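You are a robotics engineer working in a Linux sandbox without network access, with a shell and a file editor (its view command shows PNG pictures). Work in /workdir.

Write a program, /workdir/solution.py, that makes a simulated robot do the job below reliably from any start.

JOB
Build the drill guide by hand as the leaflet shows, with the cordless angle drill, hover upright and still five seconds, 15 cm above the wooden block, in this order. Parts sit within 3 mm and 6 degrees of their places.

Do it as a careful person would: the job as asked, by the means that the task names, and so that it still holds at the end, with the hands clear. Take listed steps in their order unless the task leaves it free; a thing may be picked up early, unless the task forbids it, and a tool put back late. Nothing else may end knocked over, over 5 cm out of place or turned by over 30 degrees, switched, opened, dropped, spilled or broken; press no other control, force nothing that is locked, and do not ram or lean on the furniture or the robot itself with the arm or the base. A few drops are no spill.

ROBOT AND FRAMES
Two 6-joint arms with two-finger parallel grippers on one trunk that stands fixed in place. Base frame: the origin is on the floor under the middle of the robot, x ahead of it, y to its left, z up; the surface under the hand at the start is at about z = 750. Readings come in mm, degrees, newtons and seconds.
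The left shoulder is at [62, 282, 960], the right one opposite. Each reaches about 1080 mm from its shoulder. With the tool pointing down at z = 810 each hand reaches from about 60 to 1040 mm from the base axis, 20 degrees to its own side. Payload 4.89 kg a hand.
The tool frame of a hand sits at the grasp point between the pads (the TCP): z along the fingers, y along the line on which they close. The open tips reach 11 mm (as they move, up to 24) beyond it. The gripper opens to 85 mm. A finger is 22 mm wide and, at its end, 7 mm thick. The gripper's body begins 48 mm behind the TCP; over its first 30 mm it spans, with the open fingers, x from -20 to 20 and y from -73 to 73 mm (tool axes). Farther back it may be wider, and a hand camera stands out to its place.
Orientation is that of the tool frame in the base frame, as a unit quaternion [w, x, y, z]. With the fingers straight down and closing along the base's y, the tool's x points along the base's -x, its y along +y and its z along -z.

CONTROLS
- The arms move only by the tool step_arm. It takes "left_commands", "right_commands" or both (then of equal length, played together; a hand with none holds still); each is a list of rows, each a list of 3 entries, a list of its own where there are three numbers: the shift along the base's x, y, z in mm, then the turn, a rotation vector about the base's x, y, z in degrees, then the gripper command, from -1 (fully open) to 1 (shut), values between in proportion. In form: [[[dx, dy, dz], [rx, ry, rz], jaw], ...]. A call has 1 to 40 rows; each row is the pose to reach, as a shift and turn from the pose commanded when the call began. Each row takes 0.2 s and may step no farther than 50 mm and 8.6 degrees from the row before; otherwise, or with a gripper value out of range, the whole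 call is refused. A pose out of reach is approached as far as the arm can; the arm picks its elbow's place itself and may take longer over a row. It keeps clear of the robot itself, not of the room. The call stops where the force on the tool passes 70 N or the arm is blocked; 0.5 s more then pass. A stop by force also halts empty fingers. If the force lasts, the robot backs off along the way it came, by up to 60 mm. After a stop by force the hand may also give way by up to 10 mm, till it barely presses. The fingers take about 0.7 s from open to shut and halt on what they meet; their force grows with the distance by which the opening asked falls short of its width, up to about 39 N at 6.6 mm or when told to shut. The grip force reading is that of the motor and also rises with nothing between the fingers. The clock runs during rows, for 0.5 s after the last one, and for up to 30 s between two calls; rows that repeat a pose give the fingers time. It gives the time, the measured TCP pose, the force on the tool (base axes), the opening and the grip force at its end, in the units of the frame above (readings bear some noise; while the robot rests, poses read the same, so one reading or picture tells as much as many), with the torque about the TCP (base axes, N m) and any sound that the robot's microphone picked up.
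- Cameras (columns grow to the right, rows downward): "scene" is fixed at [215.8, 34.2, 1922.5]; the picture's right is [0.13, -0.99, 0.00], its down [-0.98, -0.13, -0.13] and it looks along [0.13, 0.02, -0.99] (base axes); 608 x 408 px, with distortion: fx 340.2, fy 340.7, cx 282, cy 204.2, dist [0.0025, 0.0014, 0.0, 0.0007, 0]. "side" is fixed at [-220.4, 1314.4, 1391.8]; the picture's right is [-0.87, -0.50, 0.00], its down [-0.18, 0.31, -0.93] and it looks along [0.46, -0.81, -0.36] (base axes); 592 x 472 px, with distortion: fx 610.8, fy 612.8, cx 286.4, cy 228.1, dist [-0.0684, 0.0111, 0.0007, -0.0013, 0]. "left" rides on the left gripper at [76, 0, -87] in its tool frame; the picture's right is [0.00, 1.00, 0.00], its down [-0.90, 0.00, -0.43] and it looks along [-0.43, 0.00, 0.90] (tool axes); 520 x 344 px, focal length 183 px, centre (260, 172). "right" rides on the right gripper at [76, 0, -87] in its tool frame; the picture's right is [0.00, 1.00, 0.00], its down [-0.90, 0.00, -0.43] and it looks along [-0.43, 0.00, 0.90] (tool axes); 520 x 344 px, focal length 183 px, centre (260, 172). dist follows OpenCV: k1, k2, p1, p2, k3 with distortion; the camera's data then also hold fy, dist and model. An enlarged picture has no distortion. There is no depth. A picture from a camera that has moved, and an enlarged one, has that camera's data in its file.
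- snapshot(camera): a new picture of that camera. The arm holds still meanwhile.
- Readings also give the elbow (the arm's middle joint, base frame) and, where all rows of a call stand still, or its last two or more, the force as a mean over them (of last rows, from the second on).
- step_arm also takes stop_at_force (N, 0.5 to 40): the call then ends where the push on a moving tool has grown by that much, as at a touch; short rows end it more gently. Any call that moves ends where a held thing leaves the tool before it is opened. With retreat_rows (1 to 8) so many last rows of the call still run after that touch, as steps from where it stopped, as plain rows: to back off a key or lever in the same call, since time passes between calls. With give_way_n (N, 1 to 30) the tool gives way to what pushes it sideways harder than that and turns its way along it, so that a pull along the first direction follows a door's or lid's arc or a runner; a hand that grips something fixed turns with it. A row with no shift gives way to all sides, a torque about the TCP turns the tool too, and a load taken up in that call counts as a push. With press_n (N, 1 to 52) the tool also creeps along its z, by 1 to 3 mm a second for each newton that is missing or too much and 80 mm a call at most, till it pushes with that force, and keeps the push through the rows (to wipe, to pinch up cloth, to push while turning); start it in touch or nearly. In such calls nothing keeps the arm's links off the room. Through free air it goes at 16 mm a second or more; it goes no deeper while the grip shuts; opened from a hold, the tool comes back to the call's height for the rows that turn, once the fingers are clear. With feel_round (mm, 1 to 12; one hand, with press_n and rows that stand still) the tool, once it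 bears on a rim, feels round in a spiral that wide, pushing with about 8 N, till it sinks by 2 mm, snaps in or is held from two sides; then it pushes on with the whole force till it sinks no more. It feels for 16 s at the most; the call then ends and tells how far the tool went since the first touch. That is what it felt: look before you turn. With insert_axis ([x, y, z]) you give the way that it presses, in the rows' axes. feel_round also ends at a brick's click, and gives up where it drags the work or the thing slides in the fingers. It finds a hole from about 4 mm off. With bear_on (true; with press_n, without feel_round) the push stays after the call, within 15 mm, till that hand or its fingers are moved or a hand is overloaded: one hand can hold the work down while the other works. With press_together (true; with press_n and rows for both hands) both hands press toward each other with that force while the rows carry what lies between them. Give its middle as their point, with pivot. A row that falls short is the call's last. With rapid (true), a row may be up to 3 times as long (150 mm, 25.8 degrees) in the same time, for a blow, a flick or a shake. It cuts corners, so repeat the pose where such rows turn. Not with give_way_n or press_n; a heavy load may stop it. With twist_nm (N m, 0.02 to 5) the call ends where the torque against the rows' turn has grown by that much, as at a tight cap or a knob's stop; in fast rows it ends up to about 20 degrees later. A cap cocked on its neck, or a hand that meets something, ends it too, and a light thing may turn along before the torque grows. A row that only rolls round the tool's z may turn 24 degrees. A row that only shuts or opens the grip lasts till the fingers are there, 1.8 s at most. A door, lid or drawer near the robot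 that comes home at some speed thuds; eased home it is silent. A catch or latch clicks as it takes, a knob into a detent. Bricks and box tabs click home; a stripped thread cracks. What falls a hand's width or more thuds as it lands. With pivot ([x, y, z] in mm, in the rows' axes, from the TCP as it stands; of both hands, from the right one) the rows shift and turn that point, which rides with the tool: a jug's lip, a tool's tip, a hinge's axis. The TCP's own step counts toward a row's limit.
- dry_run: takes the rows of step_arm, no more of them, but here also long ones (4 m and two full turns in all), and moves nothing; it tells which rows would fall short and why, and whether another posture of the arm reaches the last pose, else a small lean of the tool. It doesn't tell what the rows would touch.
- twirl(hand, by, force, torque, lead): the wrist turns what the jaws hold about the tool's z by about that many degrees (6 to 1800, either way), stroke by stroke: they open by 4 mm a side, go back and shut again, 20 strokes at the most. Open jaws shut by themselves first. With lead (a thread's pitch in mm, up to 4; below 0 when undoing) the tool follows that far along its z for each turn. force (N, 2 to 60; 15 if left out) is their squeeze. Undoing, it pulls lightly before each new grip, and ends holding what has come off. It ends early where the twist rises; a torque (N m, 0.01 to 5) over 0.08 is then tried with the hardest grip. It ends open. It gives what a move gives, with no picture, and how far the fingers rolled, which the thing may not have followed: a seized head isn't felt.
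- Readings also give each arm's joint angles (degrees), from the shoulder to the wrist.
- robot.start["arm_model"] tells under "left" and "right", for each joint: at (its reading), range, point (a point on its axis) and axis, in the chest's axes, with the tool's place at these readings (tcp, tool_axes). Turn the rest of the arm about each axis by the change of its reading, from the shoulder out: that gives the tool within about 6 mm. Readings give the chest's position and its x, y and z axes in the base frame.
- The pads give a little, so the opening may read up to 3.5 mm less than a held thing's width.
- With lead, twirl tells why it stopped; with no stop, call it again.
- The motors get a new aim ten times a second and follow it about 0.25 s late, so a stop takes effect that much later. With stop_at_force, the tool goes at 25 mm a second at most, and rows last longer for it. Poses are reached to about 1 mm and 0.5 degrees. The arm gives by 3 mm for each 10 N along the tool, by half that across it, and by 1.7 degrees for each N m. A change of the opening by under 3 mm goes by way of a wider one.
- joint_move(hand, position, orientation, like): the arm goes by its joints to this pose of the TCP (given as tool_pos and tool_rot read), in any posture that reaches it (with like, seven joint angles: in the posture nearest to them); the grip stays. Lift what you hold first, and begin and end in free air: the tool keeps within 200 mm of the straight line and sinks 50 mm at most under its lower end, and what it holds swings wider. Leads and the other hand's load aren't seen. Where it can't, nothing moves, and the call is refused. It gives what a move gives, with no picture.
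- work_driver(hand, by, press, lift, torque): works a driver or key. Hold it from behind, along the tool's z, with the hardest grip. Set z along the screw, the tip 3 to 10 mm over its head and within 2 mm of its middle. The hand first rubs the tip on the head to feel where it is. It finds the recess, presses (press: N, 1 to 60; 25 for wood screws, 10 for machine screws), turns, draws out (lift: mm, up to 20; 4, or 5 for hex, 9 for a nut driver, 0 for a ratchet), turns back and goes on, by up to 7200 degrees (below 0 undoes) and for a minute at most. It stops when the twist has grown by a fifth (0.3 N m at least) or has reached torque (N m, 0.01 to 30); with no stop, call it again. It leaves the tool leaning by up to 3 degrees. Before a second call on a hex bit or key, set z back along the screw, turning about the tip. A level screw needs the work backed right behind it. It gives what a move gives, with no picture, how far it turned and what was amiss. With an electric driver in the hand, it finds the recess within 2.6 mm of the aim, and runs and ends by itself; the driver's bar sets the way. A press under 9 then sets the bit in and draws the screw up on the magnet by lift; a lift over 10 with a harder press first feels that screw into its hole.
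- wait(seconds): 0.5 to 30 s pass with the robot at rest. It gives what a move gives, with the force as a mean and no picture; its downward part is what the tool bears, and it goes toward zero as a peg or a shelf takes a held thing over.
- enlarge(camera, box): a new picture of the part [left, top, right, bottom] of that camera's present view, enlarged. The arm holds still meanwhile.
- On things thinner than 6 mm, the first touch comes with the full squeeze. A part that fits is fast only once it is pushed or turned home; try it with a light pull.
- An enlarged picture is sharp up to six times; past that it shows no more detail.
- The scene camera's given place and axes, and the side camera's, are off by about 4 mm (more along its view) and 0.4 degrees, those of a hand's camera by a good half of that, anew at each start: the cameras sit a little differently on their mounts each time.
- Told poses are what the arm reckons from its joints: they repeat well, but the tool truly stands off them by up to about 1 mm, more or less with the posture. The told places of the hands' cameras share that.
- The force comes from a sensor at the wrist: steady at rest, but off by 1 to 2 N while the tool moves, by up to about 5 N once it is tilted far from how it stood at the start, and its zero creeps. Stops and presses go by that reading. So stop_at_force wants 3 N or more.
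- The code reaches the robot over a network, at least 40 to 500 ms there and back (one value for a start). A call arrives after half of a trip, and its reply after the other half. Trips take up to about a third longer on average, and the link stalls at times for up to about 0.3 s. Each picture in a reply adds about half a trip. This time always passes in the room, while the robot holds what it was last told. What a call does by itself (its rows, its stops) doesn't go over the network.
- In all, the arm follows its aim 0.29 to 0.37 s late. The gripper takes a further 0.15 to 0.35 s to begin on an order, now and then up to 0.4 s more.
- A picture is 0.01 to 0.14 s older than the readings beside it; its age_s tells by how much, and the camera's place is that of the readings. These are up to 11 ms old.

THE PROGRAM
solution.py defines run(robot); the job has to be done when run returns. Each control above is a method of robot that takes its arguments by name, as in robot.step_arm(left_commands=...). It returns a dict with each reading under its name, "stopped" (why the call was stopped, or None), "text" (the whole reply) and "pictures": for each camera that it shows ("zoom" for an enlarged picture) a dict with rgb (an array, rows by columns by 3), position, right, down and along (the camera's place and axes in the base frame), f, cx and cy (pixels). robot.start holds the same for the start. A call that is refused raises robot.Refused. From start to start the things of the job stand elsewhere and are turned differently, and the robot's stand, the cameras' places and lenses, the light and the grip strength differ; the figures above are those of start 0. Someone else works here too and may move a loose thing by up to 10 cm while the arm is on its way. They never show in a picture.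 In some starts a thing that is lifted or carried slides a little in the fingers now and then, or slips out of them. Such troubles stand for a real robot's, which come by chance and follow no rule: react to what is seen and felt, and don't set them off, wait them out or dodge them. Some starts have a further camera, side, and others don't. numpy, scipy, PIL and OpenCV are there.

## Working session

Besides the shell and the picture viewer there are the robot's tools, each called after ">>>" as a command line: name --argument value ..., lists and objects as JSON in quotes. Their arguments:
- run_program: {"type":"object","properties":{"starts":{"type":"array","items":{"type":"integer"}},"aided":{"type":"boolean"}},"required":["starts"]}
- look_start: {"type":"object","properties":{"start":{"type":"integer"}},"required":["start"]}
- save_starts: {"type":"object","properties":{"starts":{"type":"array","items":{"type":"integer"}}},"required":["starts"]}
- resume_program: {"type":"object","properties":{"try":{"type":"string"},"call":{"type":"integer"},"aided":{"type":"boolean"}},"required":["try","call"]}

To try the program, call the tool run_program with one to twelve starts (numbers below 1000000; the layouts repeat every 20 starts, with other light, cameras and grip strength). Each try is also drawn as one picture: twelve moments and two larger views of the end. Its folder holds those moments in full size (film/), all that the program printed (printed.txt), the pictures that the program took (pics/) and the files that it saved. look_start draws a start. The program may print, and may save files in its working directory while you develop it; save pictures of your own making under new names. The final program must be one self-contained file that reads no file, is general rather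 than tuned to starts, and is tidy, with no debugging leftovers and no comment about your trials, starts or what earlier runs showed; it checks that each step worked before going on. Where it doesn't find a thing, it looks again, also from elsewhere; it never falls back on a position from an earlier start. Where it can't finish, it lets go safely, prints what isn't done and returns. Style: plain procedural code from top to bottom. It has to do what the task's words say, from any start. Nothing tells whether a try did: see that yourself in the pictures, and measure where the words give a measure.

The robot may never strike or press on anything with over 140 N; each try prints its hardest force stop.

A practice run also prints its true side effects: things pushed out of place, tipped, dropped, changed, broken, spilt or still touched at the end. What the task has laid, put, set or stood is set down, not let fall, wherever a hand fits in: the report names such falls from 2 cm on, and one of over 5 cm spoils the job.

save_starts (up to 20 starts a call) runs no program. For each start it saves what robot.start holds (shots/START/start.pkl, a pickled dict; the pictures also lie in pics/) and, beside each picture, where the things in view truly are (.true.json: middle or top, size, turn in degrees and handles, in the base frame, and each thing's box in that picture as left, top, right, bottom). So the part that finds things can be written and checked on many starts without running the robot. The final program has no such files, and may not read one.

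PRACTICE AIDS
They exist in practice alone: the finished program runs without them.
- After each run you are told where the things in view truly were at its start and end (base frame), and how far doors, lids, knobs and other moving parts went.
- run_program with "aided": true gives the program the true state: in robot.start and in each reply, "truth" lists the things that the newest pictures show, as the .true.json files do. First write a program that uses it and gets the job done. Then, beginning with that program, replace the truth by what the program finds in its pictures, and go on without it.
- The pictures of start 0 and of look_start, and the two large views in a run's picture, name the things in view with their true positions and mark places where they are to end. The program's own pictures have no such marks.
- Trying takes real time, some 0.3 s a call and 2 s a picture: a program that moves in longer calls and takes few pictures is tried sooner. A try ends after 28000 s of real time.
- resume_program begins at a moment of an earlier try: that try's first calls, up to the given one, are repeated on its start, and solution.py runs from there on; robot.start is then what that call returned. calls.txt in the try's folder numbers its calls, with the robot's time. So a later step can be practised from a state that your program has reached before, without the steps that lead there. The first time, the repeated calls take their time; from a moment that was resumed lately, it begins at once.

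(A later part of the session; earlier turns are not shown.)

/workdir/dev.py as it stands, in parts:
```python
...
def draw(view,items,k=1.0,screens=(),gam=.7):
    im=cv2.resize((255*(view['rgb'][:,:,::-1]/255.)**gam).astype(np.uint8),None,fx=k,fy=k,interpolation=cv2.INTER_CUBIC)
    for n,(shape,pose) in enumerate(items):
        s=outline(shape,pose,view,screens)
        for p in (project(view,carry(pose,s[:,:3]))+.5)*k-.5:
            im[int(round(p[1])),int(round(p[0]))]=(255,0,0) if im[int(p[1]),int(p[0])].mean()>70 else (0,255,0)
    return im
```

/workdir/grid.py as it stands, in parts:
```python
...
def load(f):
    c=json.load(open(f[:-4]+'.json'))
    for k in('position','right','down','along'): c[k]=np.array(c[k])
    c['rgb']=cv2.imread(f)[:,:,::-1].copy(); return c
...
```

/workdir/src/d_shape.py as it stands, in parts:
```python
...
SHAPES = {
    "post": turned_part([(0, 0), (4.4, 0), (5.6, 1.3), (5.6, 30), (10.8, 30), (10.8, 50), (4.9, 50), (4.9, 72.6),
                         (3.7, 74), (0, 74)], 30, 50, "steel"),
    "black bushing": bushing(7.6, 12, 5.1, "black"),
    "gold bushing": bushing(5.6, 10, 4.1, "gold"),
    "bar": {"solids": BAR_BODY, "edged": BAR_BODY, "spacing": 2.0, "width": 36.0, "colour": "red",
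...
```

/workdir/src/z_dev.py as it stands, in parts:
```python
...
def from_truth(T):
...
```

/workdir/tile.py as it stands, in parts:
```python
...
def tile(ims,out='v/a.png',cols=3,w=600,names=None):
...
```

```bash
cd /workdir && cat src/f_plan.py src/g_find.py src/h_grip.py
```

```text
# ---------------------------------------------------------------- keeping clear

def skin(solids, spacing):
    """Points spread over the surfaces of solids."""
    points = []
    for pose, half, is_round in solids:
        grid = np.array(list(itertools.product(*(np.linspace(-1, 1, int(np.ceil(2 * h / spacing)) + 1) for h in half))))
        grid = grid[np.abs(grid).max(1) > 0.999]
        if is_round:
            grid[:, :2] = unit(grid[:, :2]) * np.abs(grid[:, :2]).max(1, keepdims=True)
        points.append(carry(pose, grid * half))
    return np.concatenate(points)


def solids_of(thing):
    return placed(SHAPES[thing["kind"]]["solids"], thing["pose"])


def others(job, *left_out):
    """The solids of all known things but these and the one in the hand."""
    left_out += (job["held"],)
    return [s for thing in job["things"] if not any(thing is t for t in left_out) for s in solids_of(thing)]


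def the(job, kind):
    return next(thing for thing in job["things"] if thing["kind"] == kind)


def surroundings(job, hand):
    """The work top, what may stand beside it, and the other hand."""
    other = HANDS[1 - HANDS.index(hand)]
    fixed = [box((-2000, 2000), (-2000, 2000), (0, job["sheet"]))] + job.get("fence", [])
    return fixed if job.get("alone") else fixed + [rod(100, -300, 30, tool_pose(job, other))]


def crowding(job, hand, poses, solids, width=None, load=None):
    """A cost for each tool pose: 0 in free air, more near things or joint limits, infinite where it can't be.

    load: points of a carried thing in the tool frame.
    """
    _, chain, play = solve_arm(job["arm"][hand], poses)
    cost = np.where(play < 4, np.inf, 2 * np.exp(-np.maximum(play, 0) / 12))
    solids = solids + surroundings(job, hand)
    fingers, links, body = hand_solids(opening(job, hand) if width is None else width)
    groups = [(skin(fingers, 7), 0.8, 2.0), (skin(links, 18), 4, 6.0), (skin(body, 20), 9, 12.0)]
    for points, least, soft in groups + ([] if load is None else [(load, 8, 10.0)]):
        free = np.isfinite(cost)
        gap = distance_to(solids, carry(poses[free], points)).min(1) - least
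        cost[free] += np.where(gap < 0, np.inf, 2 * np.exp(-np.abs(gap) / soft))
    free = np.isfinite(cost)
    shoulder, elbow_out, elbow, fore_end, knuckle, wrist = np.moveaxis(chain[free], 1, 0)
    along = poses[free, :3, 2]
    limbs = [((shoulder + elbow_out) / 2, elbow_out, 62), (elbow, fore_end, 50),
             (fore_end + 0.15 * (fore_end - knuckle), knuckle, 48), (knuckle + 0.25 * (knuckle - wrist), wrist, 46),
             (wrist - 25 * along, wrist + 60 * along, 46)]
    share = np.linspace(0, 1, 8)[:, None, None]
    gap = np.min([distance_to(solids, a + share * (b - a)).min(0) - radius for a, b, radius in limbs], axis=0) - 12
    cost[free] += np.where(gap < 0, np.inf, 2 * np.exp(-np.abs(gap) / 15))
    return cost


def load_points(job):
    held = job["held"]
    return None if held is None else carry(held["grip"], skin(SHAPES[held["kind"]]["solids"], 15))


def route_poses(arm, start, goal, stops, step):
    """Poses along straight legs via the stops. The wrist turns joint by joint: with two stops, between them."""
    ends = solve_arm(arm, np.array([start, goal]))[0]
    places = np.array([start[:3, 3], *stops, goal[:3, 3]])
    turned = [[0, 1], [0, 0.5, 1], [0, 0, 1, 1]][len(stops)]
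    rows = np.maximum(np.linalg.norm(np.diff(places, axis=0), axis=1) / step, 0.01)
    axes = Rotation.from_matrix([tool_axes(arm, angles) for angles in np.linspace(*ends, 21)])
    sweep = 20 * np.degrees((axes[1:] * axes[:-1].inv()).magnitude().max())
    marks = np.r_[0, np.cumsum(np.maximum(rows, np.diff(turned) * sweep / 7.5))]
    return np.array([pose_of([np.interp(mark, marks, column) for column in places.T],
                             tool_axes(arm, ends[0] + np.interp(mark, marks, turned) * (ends[1] - ends[0])))
                     for mark in marks[-1] * eased(marks[-1], 0, 1)])


def find_route(job, hand, goal, step):
    """The shortest of a family of ways to the goal that keeps well clear of everything, or None."""
    start, solids, load = job["aim"][hand], others(job), load_points(job)
    a, b = start[:3, 3], goal[:3, 3]
    home = np.r_[job["arm"][hand]["foot"][:2] * (1, 0.6) + (380, 0), 0]
    routes = [[]]
    for height in job["sheet"] + np.array([150, 220, 300, 400, 480, 560]):
        over_a, over_b = np.r_[a[:2], max(height, a[2])], np.r_[b[:2], max(height, b[2])]
        routes += [[over_a, over_b], [(over_a + over_b) / 4 + (home + height * UP) / 2], [home + height * UP],
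                   [over_a, home + height * UP], [home + height * UP, over_b]]
    lengths = [np.linalg.norm(np.diff([a, *stops, b], axis=0), axis=1).sum() / 300 for stops in routes]
    at_ends = crowding(job, hand, np.array([start, goal]), solids, load=load)
    best, lowest = None, np.inf
    for i in np.argsort(lengths):
        if lengths[i] >= lowest - 0.2:
            break
        poses = route_poses(job["arm"][hand], start, goal, routes[i], 20.0)
        cost = crowding(job, hand, poses, solids, load=load)
        from_start, from_goal = (np.linalg.norm(poses[:, :3, 3] - end, axis=1) for end in (a, b))
        if np.isinf(at_ends[0]):
            cost[from_start < 30] = 0
        excused = np.minimum(at_ends, 8) @ np.exp(-np.array([from_start, from_goal]) / 40)
        total = lengths[i] + 2 * max((cost - excused).max(), 0)
        if total < lowest:
            best, lowest = routes[i], total
    return None if best is None else route_poses(job["arm"][hand], start, goal, best, step)


def travel(job, hand, goal):
    """Go to a pose round the known things. Returns whether the tool got there."""
    poses = find_route(job, hand, goal, 42.0 if job["held"] is None else 28.0)
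    if poses is None: say(job, "   NO ROUTE", job["aim"][hand][:3, 3], goal[:3, 3])  #DEV
    return poses is not None and play_poses(job, hand, poses) is None


def upright_tool(place, yaw=0.0):
    return pose_of(place, turn((0, 0, yaw)) @ turn((0, 180, 0)))


def park(job, hand):
    goal = upright_tool((400, -SIDE[hand] * 500, job["sheet"] + 480))
    return gap_between(tool_pose(job, hand), goal)[0] < 20 or travel(job, hand, goal)


def view_poses(job, hand, points, screens, distances):
    """Tool poses whose camera sees these points, the directions they are seen from, and a cost for each."""
    mount, target = CAMERA_MOUNT, points.mean(0)
    leans = [np.eye(3)] + [turn(turn((0, 0, way)) @ (lean, 0, 0)) for lean in (20, 38) for way in range(0, 360, 45)]
    carries_bar = job["held"] is not None and job["held"]["kind"] == "bar"
    sights = [(-0.55, -0.3, 1), (0.55, -0.3, 1)] if carries_bar else [(0, -0.3, 1)]
    poses, cost = [], []
    for lean, yaw, distance, sight in itertools.product(leans, range(0, 360, 30), distances, sights):
        axes = lean @ upright_tool(target, yaw)[:3, :3]
        poses.append(pose_of(target - axes @ carry(mount, distance * unit(sight)), axes))
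        cost.append(1.5 * np.log(distance / distances[0]))
    poses, (fingers, links, _) = np.array(poses), hand_solids(opening(job, hand))
    in_hand = [] if job["held"] is None else placed(SHAPES[job["held"]["kind"]]["solids"], job["held"]["grip"])
    eyes, in_tool = carry(poses, mount[:3, 3]), carry(np.linalg.inv(poses), points)
    pixels = project(dict(job["lens"][hand], pose=mount), in_tool)
    unseen = hidden(screens, points, eyes[:, None]) | hidden(fingers + links + in_hand, in_tool, mount[:3, 3])
    unseen |= ((pixels < 0) | (pixels > size_of(job["lens"][hand]))).any(-1)
    cost = np.array(cost) + 12 * unseen.mean(1) + 4 * crowding(job, hand, poses, others(job), load=load_points(job))
    return poses, unit(eyes - target), cost


def joint_travel(job, hand, poses):
    angles = solve_arm(job["arm"][hand], np.concatenate([poses, [job["aim"][hand]]]))[0]
    return np.abs(angles[:-1] - angles[-1]).max(1)


def go_to_best(job, hand, poses, cost):
    """Travel to the cheapest of these poses that has a clear way to it. Returns its index, or None."""
    for i in np.argsort(cost)[:5]:
        if np.isfinite(cost[i]) and travel(job, hand, poses[i]):
            return i
    return None


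def angle_to(directions, direction):
    return np.degrees(np.arccos(np.clip(directions @ direction, -1, 1)))


# ---------------------------------------------------------------- finding the things

def agreement(view, blur):
    """Doubled edge directions of about unit length on clear edges, spread over blur pixels."""
    key = ("agreement", round(blur, 1))
    if key not in view:
        field = cv2.GaussianBlur(edge_field(view), (0, 0), 1.0)
        view[key] = cv2.GaussianBlur(field[..., 1:3] / (field[..., :1] + 1.5), (0, 0), key[1])
    return view[key]


def slide_to_edges(shape, pose, views, reach, screens=(), step=1.0, plane=np.eye(3)[:2]):
    """The best shift of a pose within a plane, by how well its outline lies along edges; and that measure."""
    steps = np.arange(-reach, reach + step / 2, step)
    shifts = np.array(list(itertools.product(steps, steps))) @ plane
    merit = np.zeros(len(shifts))
    for view in views:
        samples = outline(shape, pose, view, screens)
        if len(samples) >= 8:
            samples = samples[::1 + len(samples) // 200]
            _, normals, weight = edge_normals(view, pose, samples)
            points = carry(pose, samples[:, :3])
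            scale = view["f"] / np.linalg.norm(points.mean(0) - view["pose"][:3, 3])
            field = sample(agreement(view, max(round(0.4 * step * scale), 0.5)), project(view, points + shifts[:, None]))
            merit += (field * doubled(normals)).sum(-1) @ weight / weight.sum() / len(views)
    return shifted(pose, shifts[merit.argmax()]), merit.max()


def least_score(kind):
    return {"post": 0.25, "drill": 0.0}.get(kind, 0.4)


def level_axis(pose):
    """The same pose of a turned part, spun so that its y axis is level."""
    axis = pose[:3, 2]
    y = unit(np.cross(UP, axis)) if lean_of(pose) > 20 else unit(np.cross(axis, (1, 0, 0)))
    return pose_of(pose[:3, 3], np.array([np.cross(y, axis), y, axis]).T)


def refine(job, kind, pose, views, screens, reach):
    shape = SHAPES[kind]
    if kind == "drill":
        return pose, 1
    guess = slide_to_edges(shape, pose, views, reach, screens)[0]
    if kind == "bar":
        return fit(shape, guess, views, (4, 4, 4, 6, 3, 3), 4, screens=screens)
    if lean_of(pose) < 20:
        return fit(shape, guess, views, (3, 3, 0.5, 0.1, 0.1, 0.01), 2.5, screens=screens)
    pose, score = fit(shape, guess, views, (1, 3, 3, 6, 6, 0.01), 3, guess @ pose_of(shape["seat"] * UP), screens)
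    return level_axis(pose), score


def overview(job):
    views = []
    for hand in HANDS:
        job["tag"] = "survey"
        for x, y in ((330, 230), (620, 160)):
            tool = upright_tool((x, -SIDE[hand] * y, 1290))
            tool[:3, :3] = turn((SIDE[hand] * 8, (x - 480) / 12, 0)) @ tool[:3, :3]
            require(travel(job, hand, tool), "no way")
            views.append(look(job, hand, corners([box((210, 900), (-420, 380), (762, 763))])))
            for a, b in itertools.product((380, 720), (-200, 160)):
                look(job, hand, corners([box((a - 150, a + 150), (b - 190, b + 190), (762, 763))]))
        park(job, hand)
    return views


def survey(job):
    if not job["things"]:
        overview(job)
    T = {}
    for cam in ("scene", "left", "right"):
        for t in job["robot"].snapshot(camera=cam)["truth"]:
            T[(t["name"], tuple(t["centre"]))] = t
    job["all_truth"] = list(T.values())
    job.setdefault("first_truth", job["all_truth"])
    things = from_truth(T.values())
    if job["things"]:
        old = the(job, "block")
        move_block(job, [t for t in things if t["kind"] == "block"][0]["pose"])
        things = [t for t in things if t["kind"] != "block" and not any(np.linalg.norm(t["pose"][:3, 3] - f["pose"][:3, 3]) < 8 for f in fitted_parts(job))] + [old] + fitted_parts(job)
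    job["things"] = things
    for t in things: say(job, "  thing", t["kind"], brief(t["pose"]))


# ---------------------------------------------------------------- choosing a grip

def grip_pose(tip_place, axes, width):
    return pose_of(np.asarray(tip_place) - fingertip(width) * axes[:, 2], axes)


def turned_part_grips(shape, lying):
    """Grips on the thick part: tool pose in the part's frame, width held, gap a side before closing, cost."""
    grips, along = [], np.linspace(shape["seat"], shape["head"], 25)
    spins = (0, 180) if lying else range(0, 360, 15)
    pitches = range(-90, 91, 15) if lying else (0, -15, 15, -30, 30, -45, 45, -65, 65)
    for spin, pitch, low, past in itertools.product(spins, pitches, (2.5, -3) if lying else (2.5,),
                                                    (6, 7.5, 9) if lying else (11,)):
        sine, cosine = np.sin(np.radians(pitch)), np.cos(np.radians(pitch))
        tip = (-np.sign(pitch) * (past - 11 * cosine), 0, shape["seat"] + low + 11 * abs(sine))
        tool = grip_pose(tip, turn((0, 180 + pitch, 0)), shape["width"])
        on_pad = carry(np.linalg.inv(tool), along[:, None] * UP)
        held = np.ptp(along) * np.mean((np.abs(on_pad[:, 0]) < 11) & (on_pad[:, 2] < fingertip(shape["width"])))
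        cost = abs(pitch) / 30 + 0.3 * max(10 - held, 0) + 0.8 * (low < 0)
        if held > 4:
            grips += [(flat_pose(0, 0, 0, spin) @ tool, shape["width"], gap, cost + extra) for gap, extra in ((8, 0), (4, 1))]
    return grips


def bar_grips():
    grips = []
    for along, spin, pitch, roll, depth in itertools.product((0, -19, 19, -38, 38), (0, 180), (0, -20, 20),
                                                             (0, -8, 8), (12, 9.5, 7, 5)):
        axes = turn((roll, 0, 0)) @ turn((0, 0, spin)) @ turn((0, 180 + pitch, 0))
        tool = grip_pose((along, 0, 7 - depth), axes, 36)
        cost = abs(along) / 25 + abs(pitch) / 15 + abs(roll) / 6 + (12 - depth) ** 2 / 14
        grips += [(tool, 36.0, gap, cost + extra) for gap, extra in ((7, 0), (3, 1))]
    return grips


def drill_grips():
    """Grips round the handle, well below the trigger: from behind or from either side."""
    grips = []
    for (spin, width), dip, flip in itertools.product(((0, 36.0), (90, 48.0), (-90, 48.0)), (0, 10, 20, 30), (0, 180)):
        axes = turn((0, 0, spin)) @ turn((0, 90 + dip, 0)) @ turn((0, 0, flip))
        tool = grip_pose(HANDLE[:3, 3] + 128 * UP + 19 * axes[:, 2], axes, width)
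        grips.append((tool, width, 16, 1.0 * (spin != 0) + dip / 60))
    return grips


def grips_for(thing):
    if thing["kind"] == "drill":
        return drill_grips()
    if thing["kind"] == "bar":
        return bar_grips()
    return turned_part_grips(SHAPES[thing["kind"]], lean_of(thing["pose"]) > 45)


def spins_of(kind):
    """The turns about the vertical that leave a thing as good as the same."""
    return [flat_pose(0, 0, 0, spin) for spin in range(0, 360, 180 if kind == "bar" else 15)]


def cost_of_arriving(job, hand, thing, tools, width):
    """The cost of letting go at each of these tool poses, come to from above and left along the fingers."""
    solids = others(job, thing)
    return (crowding(job, hand, tools, solids, width + 2 * RELEASE_GAP)
            + 0.3 * crowding(job, hand, pose_of(50 * UP) @ tools, solids, width)
            + 0.3 * crowding(job, hand, tools @ pose_of(-STAND_OFF * UP), solids, width + 2 * RELEASE_GAP))


def short_of_seat(thing, grip):
    """How far above its seat a part must be let go, if the pads reach below its shoulder."""
    shape = SHAPES[thing["kind"]]
    if "seat" not in shape:
        return 0.0
    pads = carry(np.linalg.inv(grip), corners(hand_solids(shape["width"])[0]))
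    return max(shape["seat"] + 1.2 - pads[:, 2].min(), 0.0)


def choose_grip(job, hand, thing, goal):
    """The best grip with which this hand can both take the thing and bring it to the goal, or None."""
    tools, widths, gaps, cost = (np.array(column) for column in zip(*grips_for(thing)))
    solids = others(job) if thing["kind"] == "drill" else others(job, thing)
    for width, gap in set(zip(widths, gaps)):
        for share, back, up in ((1, 0, 0), (0.2, STAND_OFF / 3, 0), (0.3, STAND_OFF, 0), (0.3, 0, 40)):
            group = (widths == width) & (gaps == gap) & np.isfinite(cost)
            poses = pose_of(up * UP) @ thing["pose"] @ tools[group] @ pose_of(-back * UP)
            cost[group] += share * crowding(job, hand, poses, others(job, thing) if up else solids, width + 2 * gap * (up == 0))
        group = (widths == width) & (gaps == gap) & np.isfinite(cost)
        cost[group] += 0.2 * crowding(job, hand, thing["pose"] @ tools[group], others(job, thing), width)
    best = None
    for i in np.argsort(cost)[:40]:
        if np.isinf(cost[i]) or (best is not None and cost[i] + 0.7 * best["arrival"] > best["cost"]):
            break
        raised = shifted(goal, short_of_seat(thing, np.linalg.inv(tools[i])) * UP)
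        ends = np.array([raised @ spin @ tools[i] for spin in spins_of(thing["kind"])])
        arrival = cost_of_arriving(job, hand, thing, ends, widths[i]).min()
        if cost[i] + arrival < (np.inf if best is None else best["cost"]):
            best = {"tool": tools[i], "width": widths[i], "gap": gaps[i], "cost": cost[i] + arrival, "arrival": arrival}
    return best


def choose_hand(job, things, goal):
    """Which of these things to take, and with which hand. The hand already at work is preferred."""
    options = []
    for thing, hand in itertools.product(things, HANDS):
        grip = choose_grip(dict(job, alone=True), hand, thing, goal)
        say(job, "   option", thing["kind"], thing["pose"][:3, 3], hand, grip and round(grip["cost"], 2))  #DEV
        if grip is not None:
            options.append((grip["cost"] + 1.0 * (hand != job["hand"]) + 1.5 * thing["misses"].count(hand), thing, hand))
    require(options, "no hand can get at the " + things[0]["kind"])
    return min(options, key=lambda option: option[0])[1:]
```

```bash
cd /workdir && cat src/i_measure.py src/j_job.py src/z_dev.py dev.py truth.py tile.py
```

```text
# ---------------------------------------------------------------- measuring from close by

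def hole_pixels(view, block):
    """The middles of the block's two holes in a view, or None where they aren't both clear."""
    single, pixels = dict(BLOCK_HOLES, holes=[(0, 0, 0, 6)]), []
    for *centre, _ in BLOCK_HOLES["holes"]:
        guess = slide_to_edges(single, block @ pose_of(centre), [view], 12)[0]
        pose, score = fit(single, guess, [view], (3, 3, 0.01, 0.01, 0.01, 0.01), 1.5, slack=0.001)
        if score < 0.6:
            return None
        pixels.append(project(view, pose[:3, 3]))
    return np.array(pixels)


def calibrate(job, hand):
    """Find how the hand's camera truly sits, by viewing the block's holes from many sides."""
    block, holes = the(job, "block"), np.array(BLOCK_HOLES["holes"])[:, :3]
    area = carry(block["pose"], corners([box((-100, 100), (-22, 22), (0, 1))]))
    poses, _, cost = view_poses(job, hand, area, others(job, block), (210, 280, 380))
    roll = solve_arm(job["arm"][hand], poses)[0][:, 5]
    cost[np.abs(roll) > 125] = np.inf
    chosen, turns = [int(np.argmin(cost + np.abs(roll) / 100))], Rotation.from_matrix(poses[:, :3, :3])
    while len(chosen) < 7:
        novelty = np.min([np.degrees((turns * turns[i].inv()).magnitude()) / 2 + angle_to(poses[:, :3, 2], poses[i, :3, 2])
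                          for i in chosen], axis=0)
        chosen.append(int(np.argmin(cost - novelty / 25)))
    sightings = []
    for i in sorted(chosen, key=lambda i: roll[i]):
        if travel(job, hand, poses[i]):
            view = look(job, hand, area)
            sightings.append((view, hole_pixels(view, block["pose"])))
    sightings = [(view, pixels) for view, pixels in sightings if pixels is not None]
    require(len(sightings) >= 5, "the block's holes aren't where they were seen")

    def misses(x):
        fix, points = pose_of(x[:3], turn(x[3:6])), carry(flat_pose(*x[6:]), holes)
        each = [(project(dict(view, pose=view["told"] @ fix), points) - pixels) / view["f"] * 250 for view, pixels in sightings]
        return np.r_[np.ravel(each), 0.1 * x[:3] / 3, 0.1 * x[3:6] / 0.3]

    result = least_squares(misses, np.r_[np.zeros(6), block["pose"][:3, 3], yaw_of(block["pose"])])
    say(job, "cal", hand, len(sightings), result.x, np.abs(result.fun).max().round(2), result.fun.std().round(2))  #DEV
    require(np.abs(result.fun).max() < 0.9, "the views of the block's holes disagree")
    job["lens"][hand]["fix"] = pose_of(result.x[:3], turn(result.x[3:6]))
    job["levels"][hand] = result.x[8] - BLOCK_HEIGHT
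    set_level(job, job["levels"][hand])
    block["pose"] = flat_pose(*result.x[6:])


def set_level(job, level):
    """Take the work top to be at this height, with all that stands on it."""
    for thing in job["things"]:
        thing["pose"] = shifted(thing["pose"], (level - job["sheet"]) * UP)
    job["sheet"] = level


def use_hand(job, hand):
    require(park(job, HANDS[1 - HANDS.index(hand)]), "the other hand can't get out of the way")
    job["hand"] = hand
    set_level(job, job["levels"].get(hand, job["sheet"]))


def close_views(job, hand, points, screens, count, distances, slant):
    """Pictures of these points from different sides, about slant degrees off the vertical."""
    poses, directions, cost = view_poses(job, hand, points, screens, distances)
    cost += (np.abs(angle_to(directions, UP) - slant) / 15) ** 2
    views = []
    for _ in range(count):
        i = go_to_best(job, hand, poses, cost + joint_travel(job, hand, poses) / 90)
        require(i is not None, "there is no clear way to look from close by")
        views.append(look(job, hand, points))
        cost += 4 * np.clip(1 - angle_to(directions, directions[i]) / 45, 0, 1)
    return views


def measure_loose(job, hand, thing):
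    """Pin down a loose thing's pose from two close views."""
    shape, screens = SHAPES[thing["kind"]], others(job, thing)
    distances = {"bar": (220, 280, 380), "drill": (380, 450, 520)}.get(thing["kind"], (170, 230, 320, 430))
    points = corners(solids_of(thing), 6)
    points[:, 2] = np.maximum(points[:, 2], corners(solids_of(thing))[:, 2].min() + 1)
    job["tag"] = "loose " + thing["kind"]  #DEV
    views = close_views(job, hand, points, screens, 2, distances, 30)
    pose, score = refine(job, thing["kind"], thing["pose"], views, screens, 8)
    say(job, "loose", thing["kind"], brief(pose), round(score, 2), "was", brief(thing["pose"]))  #DEV
    require(score > least_score(thing["kind"]), "the %s isn't where it was seen" % thing["kind"])
    thing["pose"] = pose


def fitted_parts(job, kind=None):
    return [thing for thing in job["things"] if "slot" in thing and kind in (None, thing["kind"])]


def move_block(job, pose):
    """The block is at this pose, with what has been built on it."""
    block = the(job, "block")
    for thing in fitted_parts(job):
        thing["pose"] = pose @ np.linalg.inv(block["pose"]) @ thing["pose"]
    block["pose"] = pose


def seat_pose(job, kind, slot):
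    """Where a part belongs. The slot counts hole pitches from the middle of the guide."""
    block = the(job, "block")["pose"]
    if kind == "post":
        return block @ pose_of((slot * PITCH, 0, -SHAPES["post"]["seat"]))
    if kind == "bar":
        a, b = (post["pose"][:2, 3] for post in sorted(fitted_parts(job, "post"), key=lambda post: post["slot"]))
        return flat_pose(*(a + b) / 2, block[2, 3] + 27, np.degrees(np.arctan2(*(b - a)[::-1])))
    bar = fitted_parts(job, "bar")[0]["pose"]
    along = np.sign(bar[:3, 0] @ block[:3, 0]) * slot * PITCH
    return flat_pose(*carry(bar, (along, 0, 7))[:2], block[2, 3] + 34 - SHAPES[kind]["seat"], yaw_of(block))


def fit_on_block(job, thing, views, search):
    """Fit the block's open holes, or a part that sits on it, holding it level at its height."""
    shape = BLOCK_HOLES if thing["kind"] == "block" else SHAPES[thing["kind"]]
    held = [] if job["held"] is None else placed(SHAPES[job["held"]["kind"]]["solids"], views[-1]["tool"] @ job["held"]["grip"])
    screens = others(job, thing) + held
    guess = slide_to_edges(shape, thing["pose"], views, search, screens)[0]
    return fit(shape, guess, views, (2, 2, 0.15, 0.15, 0.15, 1), 2, screens=screens, slack=0.1)


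def measure_seat(job, hand, kind):
    """Look again at what the part in the hand goes into or onto."""
    bearers = [the(job, "block")] if kind == "post" else fitted_parts(job, "post" if kind == "bar" else "bar")
    height = {"post": 1, "bar": 22}.get(kind, 35)
    points = carry(the(job, "block")["pose"], skin([box((-98, 98), (-20, 20), (height, height + 24 * (kind == "bar") + 1))], 25))
    job["tag"] = "seat " + kind  #DEV
    views = close_views(job, hand, points, others(job, *fitted_parts(job)), 1, (200, 250, 330, 420), 25 if kind == "bar" else 15)
    for thing in bearers:
        pose, score = fit_on_block(job, thing, views, 6)
        say(job, "seat", thing["kind"], brief(pose), round(score, 2), "was", brief(thing["pose"]))  #DEV
        require(score > least_score(thing["kind"]), "the %s isn't where it was" % thing["kind"])
        if thing["kind"] == "block":
            move_block(job, pose)
        thing["pose"] = pose


def measure_held(job, hand):
    """See how the part sits between the pads now; it may have slid or swung."""
    thing = job["held"]
    shape, tool = SHAPES[thing["kind"]], tool_pose(job, hand)
    job["tag"] = "held " + thing["kind"]  #DEV
    view = look(job, hand, corners(placed(shape["solids"], tool @ thing["grip"]), 5))
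    tool = view["tool"]
    kept, kept_score = fit(shape, tool @ thing["grip"], [view], (0.5, 0.7, 0.4, 0.7, 1.5, 0.7), 2, tool, slack=0.01)
    free, free_score = fit(shape, tool @ thing["grip"], [view], (4, 0.7, 4, 0.7, 8, 0.7), 4, tool, slack=0.01)
    say(job, "held", thing["kind"], "kept", delta(tool, kept, thing["grip"]), round(kept_score, 2), "free", delta(tool, free, thing["grip"]), round(free_score, 2))  #DEV
    pose, score = (free, free_score) if free_score > kept_score + 0.05 else (kept, kept_score)
    thing["grip"] = np.linalg.inv(tool) @ pose


# ---------------------------------------------------------------- the steps of the job

def still_held(job, hand):
    return abs(opening(job, hand) - job["held"]["width"]) < 5


def take(job, hand, thing, goal):
    """Grip a measured thing and lift it clear."""
    grip = choose_grip(job, hand, thing, goal)
    require(grip is not None, "there is no room to grip the " + thing["kind"])
    tool = thing["pose"] @ grip["tool"]
    say(job, "take", thing["kind"], hand, "tool z", tool[:3, 2], "in part", grip["tool"][:3, 3], grip["tool"][:3, 2], "gap", grip["gap"], "cost", round(grip["cost"], 2))  #DEV
    set_fingers(job, hand, grip["width"] + 2 * grip["gap"])
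    require(travel(job, hand, tool @ pose_of(-STAND_OFF * UP)), "there is no clear way to the " + thing["kind"])
    job["tag"] = "pre " + thing["kind"]  #DEV
    view = look(job, hand, corners(solids_of(thing), 6))
    if thing["kind"] != "drill":
        pose, score = fit(SHAPES[thing["kind"]], thing["pose"], [view], (0.5, 0.5, 0.5, 0.3, 0.3, 0.3), 2, screens=others(job, thing), slack=0.2)
        say(job, "pre", brief(pose), round(score, 2))  #DEV
        require(score > 0.7 * least_score(thing["kind"]), "the %s has been moved" % thing["kind"])
    if move_straight(job, hand, tool, 8, stop_at_force=8):
        back_off(job, hand)
        require(False, "the fingers met something on the way to the " + thing["kind"])
    width = set_fingers(job, hand, *np.arange(grip["width"] + 2 * grip["gap"] - 4, grip["width"] - 9, -4), 0)
    say(job, "   width", width, job["now"][hand + "_gripper_force"], job["now"][hand + "_force"])  #DEV
    if abs(width + 1.5 - grip["width"]) > (7 if thing["kind"] == "drill" else 4):
        set_fingers(job, hand, grip["width"] + 2 * grip["gap"])
        back_off(job, hand)
        require(False, "the fingers missed the " + thing["kind"])
    thing.update(grip=np.linalg.inv(tool_pose(job, hand)) @ thing["pose"], width=width)
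    job["held"] = thing
    if thing["kind"] != "drill": measure_held(job, hand)  #DEV
    move_straight(job, hand, shifted(job["aim"][hand], 45 * UP), 10)
    require(still_held(job, hand), "the %s slipped out" % thing["kind"])


def back_off(job, hand):
    move_straight(job, hand, job["aim"][hand] @ pose_of(-STAND_OFF * UP), 14)


def let_go(job, hand):
    thing = job["held"]
    thing["pose"] = tool_pose(job, hand) @ thing["grip"]
    gap = 16 if thing["kind"] == "drill" else RELEASE_GAP
    set_fingers(job, hand, thing["width"] - 2, thing["width"] + 4, thing["width"] + 1.5 + 2 * gap)
    job["held"] = None
    back_off(job, hand)


def tool_for(job, hand, goal, near=None):
    """The tool pose that has the held thing at the goal, or at a turn of it that is as good."""
    thing = job["held"]
    tools = np.array([goal @ spin @ np.linalg.inv(thing["grip"]) for spin in spins_of(thing["kind"])])
    if near is not None:
        return min(tools, key=lambda tool: gap_between(tool, near)[1])
    raised = pose_of(short_of_seat(thing, thing["grip"]) * UP) @ tools
    cost = cost_of_arriving(job, hand, thing, raised, thing["width"]) + joint_travel(job, hand, tools) / 200
    require(np.isfinite(cost.min()), "the %s can't be brought to its place in this grip" % thing["kind"])
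    return tools[cost.argmin()]


def insert(job, hand, thing, slot):
    kind = thing["kind"]
    depth = 24.0 if kind == "bar" else SHAPES[kind]["seat"]
    measure_held(job, hand)
    measure_seat(job, hand, kind)
    seat = seat_pose(job, kind, slot)
    tool = tool_for(job, hand, seat)
    require(travel(job, hand, shifted(tool, (depth + 22) * UP)), "there is no clear way to the guide")
    for attempt in range(4):
        require(still_held(job, hand), "the %s slipped out" % kind)
        measure_held(job, hand)
        tool = tool_for(job, hand, seat, tool)
        move_straight(job, hand, shifted(tool, (depth + 4) * UP), 8)
        say(job, "   above: miss", tool_pose(job, hand)[:3, 3] - tool[:3, 3] - (depth + 4) * UP, job["now"][hand + "_force"])  #DEV
        short = short_of_seat(thing, thing["grip"])
        move_straight(job, hand, shifted(tool, (short - 1.0) * UP), 4, stop_at_force=12)
        rest = tool_pose(job, hand)[2, 3] - tool[2, 3] - short
        say(job, "   in: miss", tool_pose(job, hand)[:3, 3] - tool[:3, 3], "short", round(short, 1), job["now"][hand + "_force"])  #DEV
        if rest < 2.5:
            break
        move_straight(job, hand, shifted(job["aim"][hand], (depth + 15 - rest) * UP), 6)
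    else:
        require(False, "the %s doesn't go in" % kind)
    let_go(job, hand)
    thing.update(pose=seat, slot=slot)


def fit_part(job, kind, slot):
    loose = [thing for thing in job["things"] if thing["kind"] == kind and "slot" not in thing]
    require(loose, "no loose %s was found" % kind)
    thing, hand = choose_hand(job, loose, seat_pose(job, kind, slot))
    use_hand(job, hand)
    measure_loose(job, hand, thing)
    take(job, hand, thing, seat_pose(job, kind, slot))
    insert(job, hand, thing, slot)


def hover_pose(job):
    middle = carry(the(job, "block")["pose"], BLOCK_BODY[0][0][:3, 3])
    return flat_pose(*middle[:2], job["sheet"] + BLOCK_HEIGHT + HOVER_HEIGHT, yaw_of(the(job, "drill")["pose"]))


def hover_drill(job):
    drill, hand = choose_hand(job, [the(job, "drill")], hover_pose(job))
    use_hand(job, hand)
    measure_loose(job, hand, drill)
    take(job, hand, drill, hover_pose(job))
    lifted = job["aim"][hand]
    say(job, "   force", job["now"][hand + "_force"], job["now"][hand + "_torque"], tool_pose(job, hand)[:3, 3] - (drill["pose"] @ np.linalg.inv(drill["grip"]))[:3, 3])  #DEV
    tool = tool_for(job, hand, hover_pose(job))
    require(travel(job, hand, tool), "no way")
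    say(job, "   hover", tool_pose(job, hand)[:3, 3] - tool[:3, 3], job["now"][hand + "_force"], opening(job, hand))  #DEV
    show_truth(job, ("drill", "battery", "block"))  #DEV
    note(job, job["robot"].wait(seconds=7))
    show_truth(job, ("angle drill", "battery"))  #DEV
    job["tag"] = "hover"  #DEV
    look(job, hand, corners(placed(SHAPES["drill"]["solids"], hover_pose(job))))  #DEV
    require(travel(job, hand, lifted), "no way")
    move_straight(job, hand, shifted(lifted, -52 * UP), 4, stop_at_force=10)
    let_go(job, hand)


def run(robot):
    job = new_job(robot)
    try:
        survey(job)
        for hand in HANDS[::-1]:
            use_hand(job, hand)
            job["tag"] = "cal"  #DEV
            calibrate(job, hand)
        for kind, slot in (("post", 2), ("post", -2), ("bar", 0), ("black bushing", 0), ("gold bushing", 1), ("gold bushing", -1)):
            for attempt in range(3):
                try:
                    fit_part(job, kind, slot)
                    break
                except RuntimeError as trouble:
                    say(job, "TROUBLE", trouble)
                    show_truth(job, ("post", "guide bar", "bushing", "block"))
                    if job["held"] is not None:
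                        if still_held(job, job["hand"]): raise
                        job["held"] = None
                    park(job, job["hand"])
                    survey(job)
        hover_drill(job)
        park(job, job["hand"])
    except RuntimeError as trouble:
        print("Not done:", trouble)
    finally:  #DEV
        save_log(job)  #DEV


import pickle, copy, time  #DEV
np.set_printoptions(suppress=True, precision=2, linewidth=200)
def say(job, *a):
    job.setdefault("lines", job["now"].setdefault("lines", [])).append("%5.0f #%d " % (job["now"].get("time", 0), len(job["log"]) - 1) + " ".join(str(x) for x in a))
def brief(p):
    return "(%.1f %.1f %.1f y%.1f l%.1f)" % (*p[:3, 3], yaw_of(p) if lean_of(p) < 60 else np.degrees(np.arctan2(p[1, 2], p[0, 2])), lean_of(p))
def delta(tool, pose, grip):
    g = np.linalg.inv(tool) @ pose
    return np.r_[g[:3, 3] - grip[:3, 3], turn_vector(g[:3, :3] @ grip[:3, :3].T)].round(1)
def log_view(job, view):
    job["log"].append(dict(view, tag=job.get("tag"), things=copy.deepcopy(job["things"]), held=copy.deepcopy(job["held"]), truth=job.get("truth"), sheet=job["sheet"], opening=opening(job, view["hand"])))
def show_truth(job, names):
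    T = {}
    for cam in ("scene", "left", "right"):
        for t in job["robot"].snapshot(camera=cam).get("truth") or []:
            T[(t["name"], tuple(t["centre"]))] = t
    for t in T.values():
        if any(n in t["name"] for n in names) and "leaflet" not in t["name"]: say(job, "      true", t["name"], t["centre"], t.get("yaw"), t.get("tilt"), t.get("foot_top_z"), t.get("now", ""))
def save_log(job):
    open("log.txt", "w").write("\n".join(job["now"].get("lines", [])) + "\n")
    pickle.dump({k: job.get(k) for k in ("log", "lens", "arm", "first_truth", "things", "levels")}, open("log.pkl", "wb"))
def from_truth(T):
    out = []
    for t in T:
        n, c = t["name"], np.array(t["centre"], float)
        kind = {"guide post": "post", "black drill bushing": "black bushing", "gold drill bushing": "gold bushing", "guide bar": "bar", "wooden block": "block", "guide parts board": "board", "cordless angle drill": "drill"}.get(n)
        if kind is None: continue
        if kind == "block": p = flat_pose(c[0], c[1], 851, t["yaw"] - 90) @ pose_of((18.3, 11, 0))
        elif kind == "board": p = flat_pose(c[0], c[1], 762, t["yaw"])
        elif kind == "drill": p = flat_pose(c[0], c[1], 762, t["yaw"]) @ pose_of((2.5, 0, 0))
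        elif kind == "bar": p = flat_pose(*c, t["yaw"])
        else: p = pose_of(c) @ pose_of((0, 0, -SHAPES[kind]["length"] / 2))
        out.append({"kind": kind, "pose": p, "misses": [], "t": t})
    return out
import glob,pickle,time,json
for f in sorted(glob.glob('/workdir/src/*.py')): exec(compile(open(f).read(),f,'exec'))
from tile import tile
np.set_printoptions(suppress=True,precision=2,linewidth=200)
def draw(view,items,k=1.0,screens=(),gam=.7):
    im=cv2.resize((255*(view['rgb'][:,:,::-1]/255.)**gam).astype(np.uint8),None,fx=k,fy=k,interpolation=cv2.INTER_CUBIC)
    for n,(shape,pose) in enumerate(items):
        s=outline(shape,pose,view,screens)
        for p in (project(view,carry(pose,s[:,:3]))+.5)*k-.5:
            im[int(round(p[1])),int(round(p[0]))]=(255,0,0) if im[int(p[1]),int(p[0])].mean()>70 else (0,255,0)
    return im
import json,glob,pickle
def truth(i):
    T={}
    for f in glob.glob(f'shots/{i}/pics/*.true.json'):
        for t in json.load(open(f))['things']:
            T[(t['name'],tuple(t['centre']))]=t
    return [T[k] for k in sorted(T)]
import cv2,sys,numpy as np,os
def tile(ims,out='v/a.png',cols=3,w=600,names=None):
    L=[]
    h=max(int(w*i.shape[0]/i.shape[1]) for i in ims)
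    for k,i in enumerate(ims):
        j=cv2.resize(i,(w,int(w*i.shape[0]/i.shape[1])),interpolation=cv2.INTER_CUBIC if w>i.shape[1] else cv2.INTER_AREA)
        if j.ndim==2: j=cv2.cvtColor(j,cv2.COLOR_GRAY2BGR)
        o=np.zeros((h,w,3),np.uint8); o[:j.shape[0]]=j
        if names: cv2.putText(o,str(names[k]),(4,16),0,.55,(0,0,0),3); cv2.putText(o,str(names[k]),(4,16),0,.55,(0,255,255),1)
        L.append(o)
    while len(L)%cols: L.append(np.zeros((h,w,3),np.uint8))
    cv2.imwrite(out,np.vstack([np.hstack(L[i:i+cols]) for i in range(0,len(L),cols)]))
if __name__=='__main__':
    cols,w=int(sys.argv[1]),int(sys.argv[2]); fs=sys.argv[3:]
    tile([cv2.imread(f) for f in fs],cols=cols,w=w,names=[os.path.basename(f)[:-4] for f in fs])
```

```bash
cd /workdir; ls; ls runs; nproc; python3 - <<'E'
from dev import *
L=pickle.load(open('runs/007_start21/log.pkl','rb'))
for v in L['log']: print(v['tag'],v['hand'],v['f'],v['centre'],v['pose'][:3,3],v['pose'][:3,2])
for t in L['first_truth']: print(t)
ims=[];names=[]
for s in (21,26,33):
    L=pickle.load(open(f'runs/007_start{s}/log.pkl','rb'))
    for v in L['log']:
        if v['tag']=='wide': ims.append(v['rgb'][:,:,::-1]); names.append(s)
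tile(ims,cols=4,w=480,names=names)
E
```

```text
base0.py
build.sh
dev.py
exp.py
grid.py
pics
runs
shots
solution.py
src
start0
t1.py
t2.py
t3.py
t4.py
tile.py
truth.py
v
002_start0
003_start2
004_start2
005_start2
006_start10
007_start20
007_start21
007_start23
007_start25
007_start26
007_start28
007_start31
007_start32
007_start33
007_start35
007_start37
007_start38
2
None right 183.4 [259.5 171.5] [ 455.4 -179.1 1209. ] [ 0.43  0.   -0.9 ]
None left 183.4 [259.5 171.5] [ 495.8  368.1 1221.5] [ 0.43  0.   -0.9 ]
wide right 296.3 [197.3 277.4] [ 234.7 -240.4 1354.1] [ 0.65  0.12 -0.75]
wide left 299.4 [349.5 280.3] [ 234.3  240.9 1353.3] [ 0.65 -0.12 -0.75]
wide right 273.9 [242.8 256.4] [ 555.5 -182.6 1383.8] [ 0.32  0.13 -0.94]
tile right 576.7 [399.  540.3] [ 555.4 -182.5 1383.9] [ 0.32  0.13 -0.94]
tile right 584.2 [ -2.  547.4] [ 555.3 -182.5 1384. ] [ 0.32  0.13 -0.94]
tile right 695.6 [394.1 242.6] [ 555.3 -182.5 1384. ] [ 0.32  0.13 -0.94]
tile right 743.1 [-28.6 264.1] [ 555.3 -182.5 1384. ] [ 0.32  0.13 -0.94]
wide left 275.2 [299.6 257.6] [ 555.3  182.2 1384.5] [ 0.32 -0.13 -0.94]
tile left 584.2 [560.8 547.4] [ 555.4  182.3 1384.5] [ 0.32 -0.13 -0.94]
tile left 578.3 [171.1 541.8] [ 555.3  182.3 1384.6] [ 0.32 -0.13 -0.94]
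tile left 751.5 [595.3 266. ] [ 555.3  182.4 1384.6] [ 0.32 -0.13 -0.94]
tile left 703.3 [175.5 245.3] [ 555.3  182.3 1384.6] [ 0.32 -0.13 -0.94]
{'name': 'guide post', 'centre': [561.0, -54.0, 799.0], 'size': [22.0, 22.0, 74.0], 'yaw': -66.0, 'tilt': 0, 'foot_top_z': [762.0, 836.0]}
{'name': 'guide post', 'centre': [672.0, 175.0, 799.0], 'size': [22.0, 22.0, 74.0], 'yaw': 5.0, 'tilt': 0, 'foot_top_z': [762.0, 836.0]}
{'name': 'guide bar', 'centre': [319.0, 108.0, 777.0], 'size': [190.0, 36.0, 14.0], 'yaw': -102.0, 'tilt': 28, 'foot_top_z': [762.0, 791.0]}
{'name': 'gold drill bushing', 'centre': [474.0, -104.0, 779.0], 'size': [20.0, 20.0, 35.0], 'yaw': 36.0, 'tilt': 0, 'foot_top_z': [762.0, 797.0]}
{'name': 'black drill bushing', 'centre': [521.0, 65.0, 779.0], 'size': [24.0, 24.0, 35.0], 'yaw': -179.0, 'tilt': 0, 'foot_top_z': [762.0, 797.0]}
{'name': 'gold drill bushing', 'centre': [596.0, 175.0, 779.0], 'size': [20.0, 20.0, 35.0], 'yaw': 91.0, 'tilt': 0, 'foot_top_z': [762.0, 797.0]}
{'name': 'cordless angle drill', 'centre': [728.0, 62.0, 956.0], 'size': [119.0, 70.0, 274.0], 'yaw': -65.0, 'tilt': 0, 'foot_top_z': [818.0, 1093.0]}
{'name': 'wooden block', 'centre': [556.0, 258.0, 806.0], 'size': [89.0, 355.0, 89.0], 'yaw': 90.0, 'tilt': 0, 'foot_top_z': [762.0, 851.0]}
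{'name': 'gold drill bit', 'centre': [755.0, 5.0, 1074.0], 'size': [7.0, 7.0, 95.0], 'yaw': -36.0, 'tilt': 90, 'foot_top_z': [1071.0, 1077.0]}
{'name': 'drill chuck', 'centre': [737.0, 44.0, 1074.0], 'moves': 'turns', 'axis': [0.42, -0.91, 0.0], 'pivot': [730.0, 59.0, 1074.0], 'now': -0.0, 'shut_open': [0.0, 360.0]}
{'name': 'drill direction switch', 'centre': [725.0, 70.0, 974.0], 'handles': [[695.0, 56.0, 974.0], [755.0, 84.0, 974.0]], 'moves': 'slides', 'axis': [0.91, 0.42, 0.0], 'now': -0.0, 'shut_open': [-5.0, 5.0]}
{'name': 'drill trigger', 'centre': [730.0, 58.0, 941.0], 'handles': [[733.0, 53.0, 940.0]], 'moves': 'slides', 'axis': [-0.42, 0.91, 0.0], 'now': -0.0, 'shut_open': [0.0, 7.0]}
{'name': 'bar clamp', 'centre': [424.0, 355.0, 681.0], 'size': [122.0, 28.0, 309.0], 'yaw': 152.0, 'tilt': 0, 'foot_top_z': [527.0, 836.0]}
{'name': 'drill guide leaflet', 'centre': [603.0, 633.0, 883.0], 'size': [420.0, 193.0, 265.0], 'yaw': -89.0, 'tilt': 0, 'foot_top_z': [750.0, 1015.0]}
{'name': 'guide parts board', 'centre': [385.0, -10.0, 781.0], 'size': [250.0, 130.0, 38.0], 'yaw': -90.0, 'tilt': 0, 'foot_top_z': [762.0, 800.0]}
{'name': 'plywood sheet', 'centre': [582.0, 41.0, 756.0], 'size': [637.0, 647.0, 12.0], 'yaw': 90.0, 'tilt': 0, 'foot_top_z': [750.0, 762.0]}
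```

View /workdir/v/a.png

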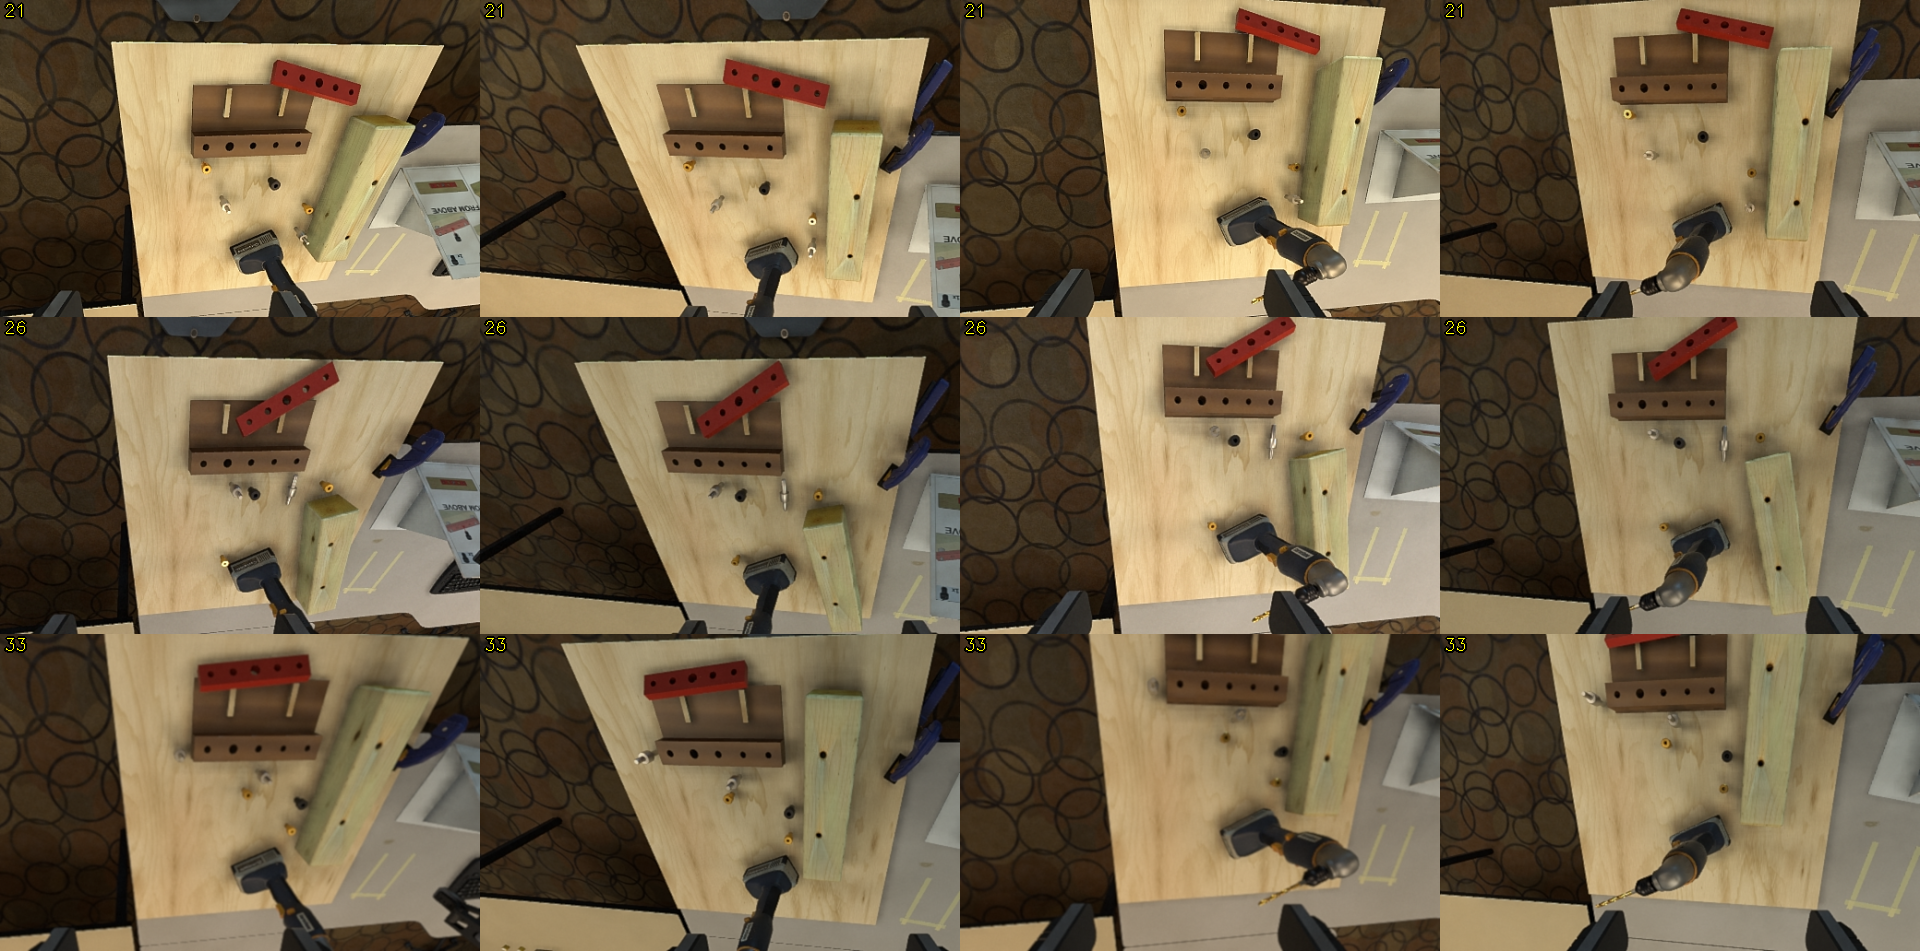

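```bash
cd /workdir && sed -i 's/job\["lens"\]\[hand\]\["fix"\] = /job["fix"][hand] = /' src/i_measure.py && cat > data.py <<'E'
from dev import *
STARTS=(20,21,23,25,26,28,31,32,33,35,37,38)
def load(s,run='007'):
    L=pickle.load(open(f'/workdir/runs/{run}_start{s}/log.pkl','rb'))
    return L
def tags(L,*t): return [v for v in L['log'] if v['tag'] in t]
E
python3 - <<'E'
from data import *
L=load(10,'006')
print([ (i,v['tag']) for i,v in enumerate(L['log'])][-8:])
ims=[]
for v in L['log']:
    if v['tag'] in ('loose drill','pre drill'):
        d=[t for t in v['things'] if t['kind']=='drill'][0]
        sh=dict(SHAPES['drill'],edged=[s for s in SHAPES['drill']['solids'] if not s[2]],spacing=2)
        v.setdefault('screens',[])
        ims.append(draw(v,[(sh,d['pose'])],1.7)); print(v['pose'][:3,3],d['pose'][:3,3])
for s in (21,):
    L=load(s); d=[t for t in from_truth(L['first_truth']) if t['kind']=='drill'][0]
    for v in [L['log'][i] for i in (8,12,13)]:
        ims.append(draw(v,[(sh,d['pose'])],1.7))
tile(ims,cols=2,w=884)
E
```

```text
[(71, 'pre gold bushing'), (72, 'held gold bushing'), (73, 'held gold bushing'), (74, 'seat gold bushing'), (75, 'held gold bushing'), (76, 'loose drill'), (77, 'loose drill'), (78, 'pre drill')]
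[ 589.77 -110.91 1281.  ] [729.06   9.73 761.28]
[ 619.05  180.98 1268.77] [729.06   9.73 761.28]
[571.67 -42.09 867.64] [729.06   9.73 761.28]
```

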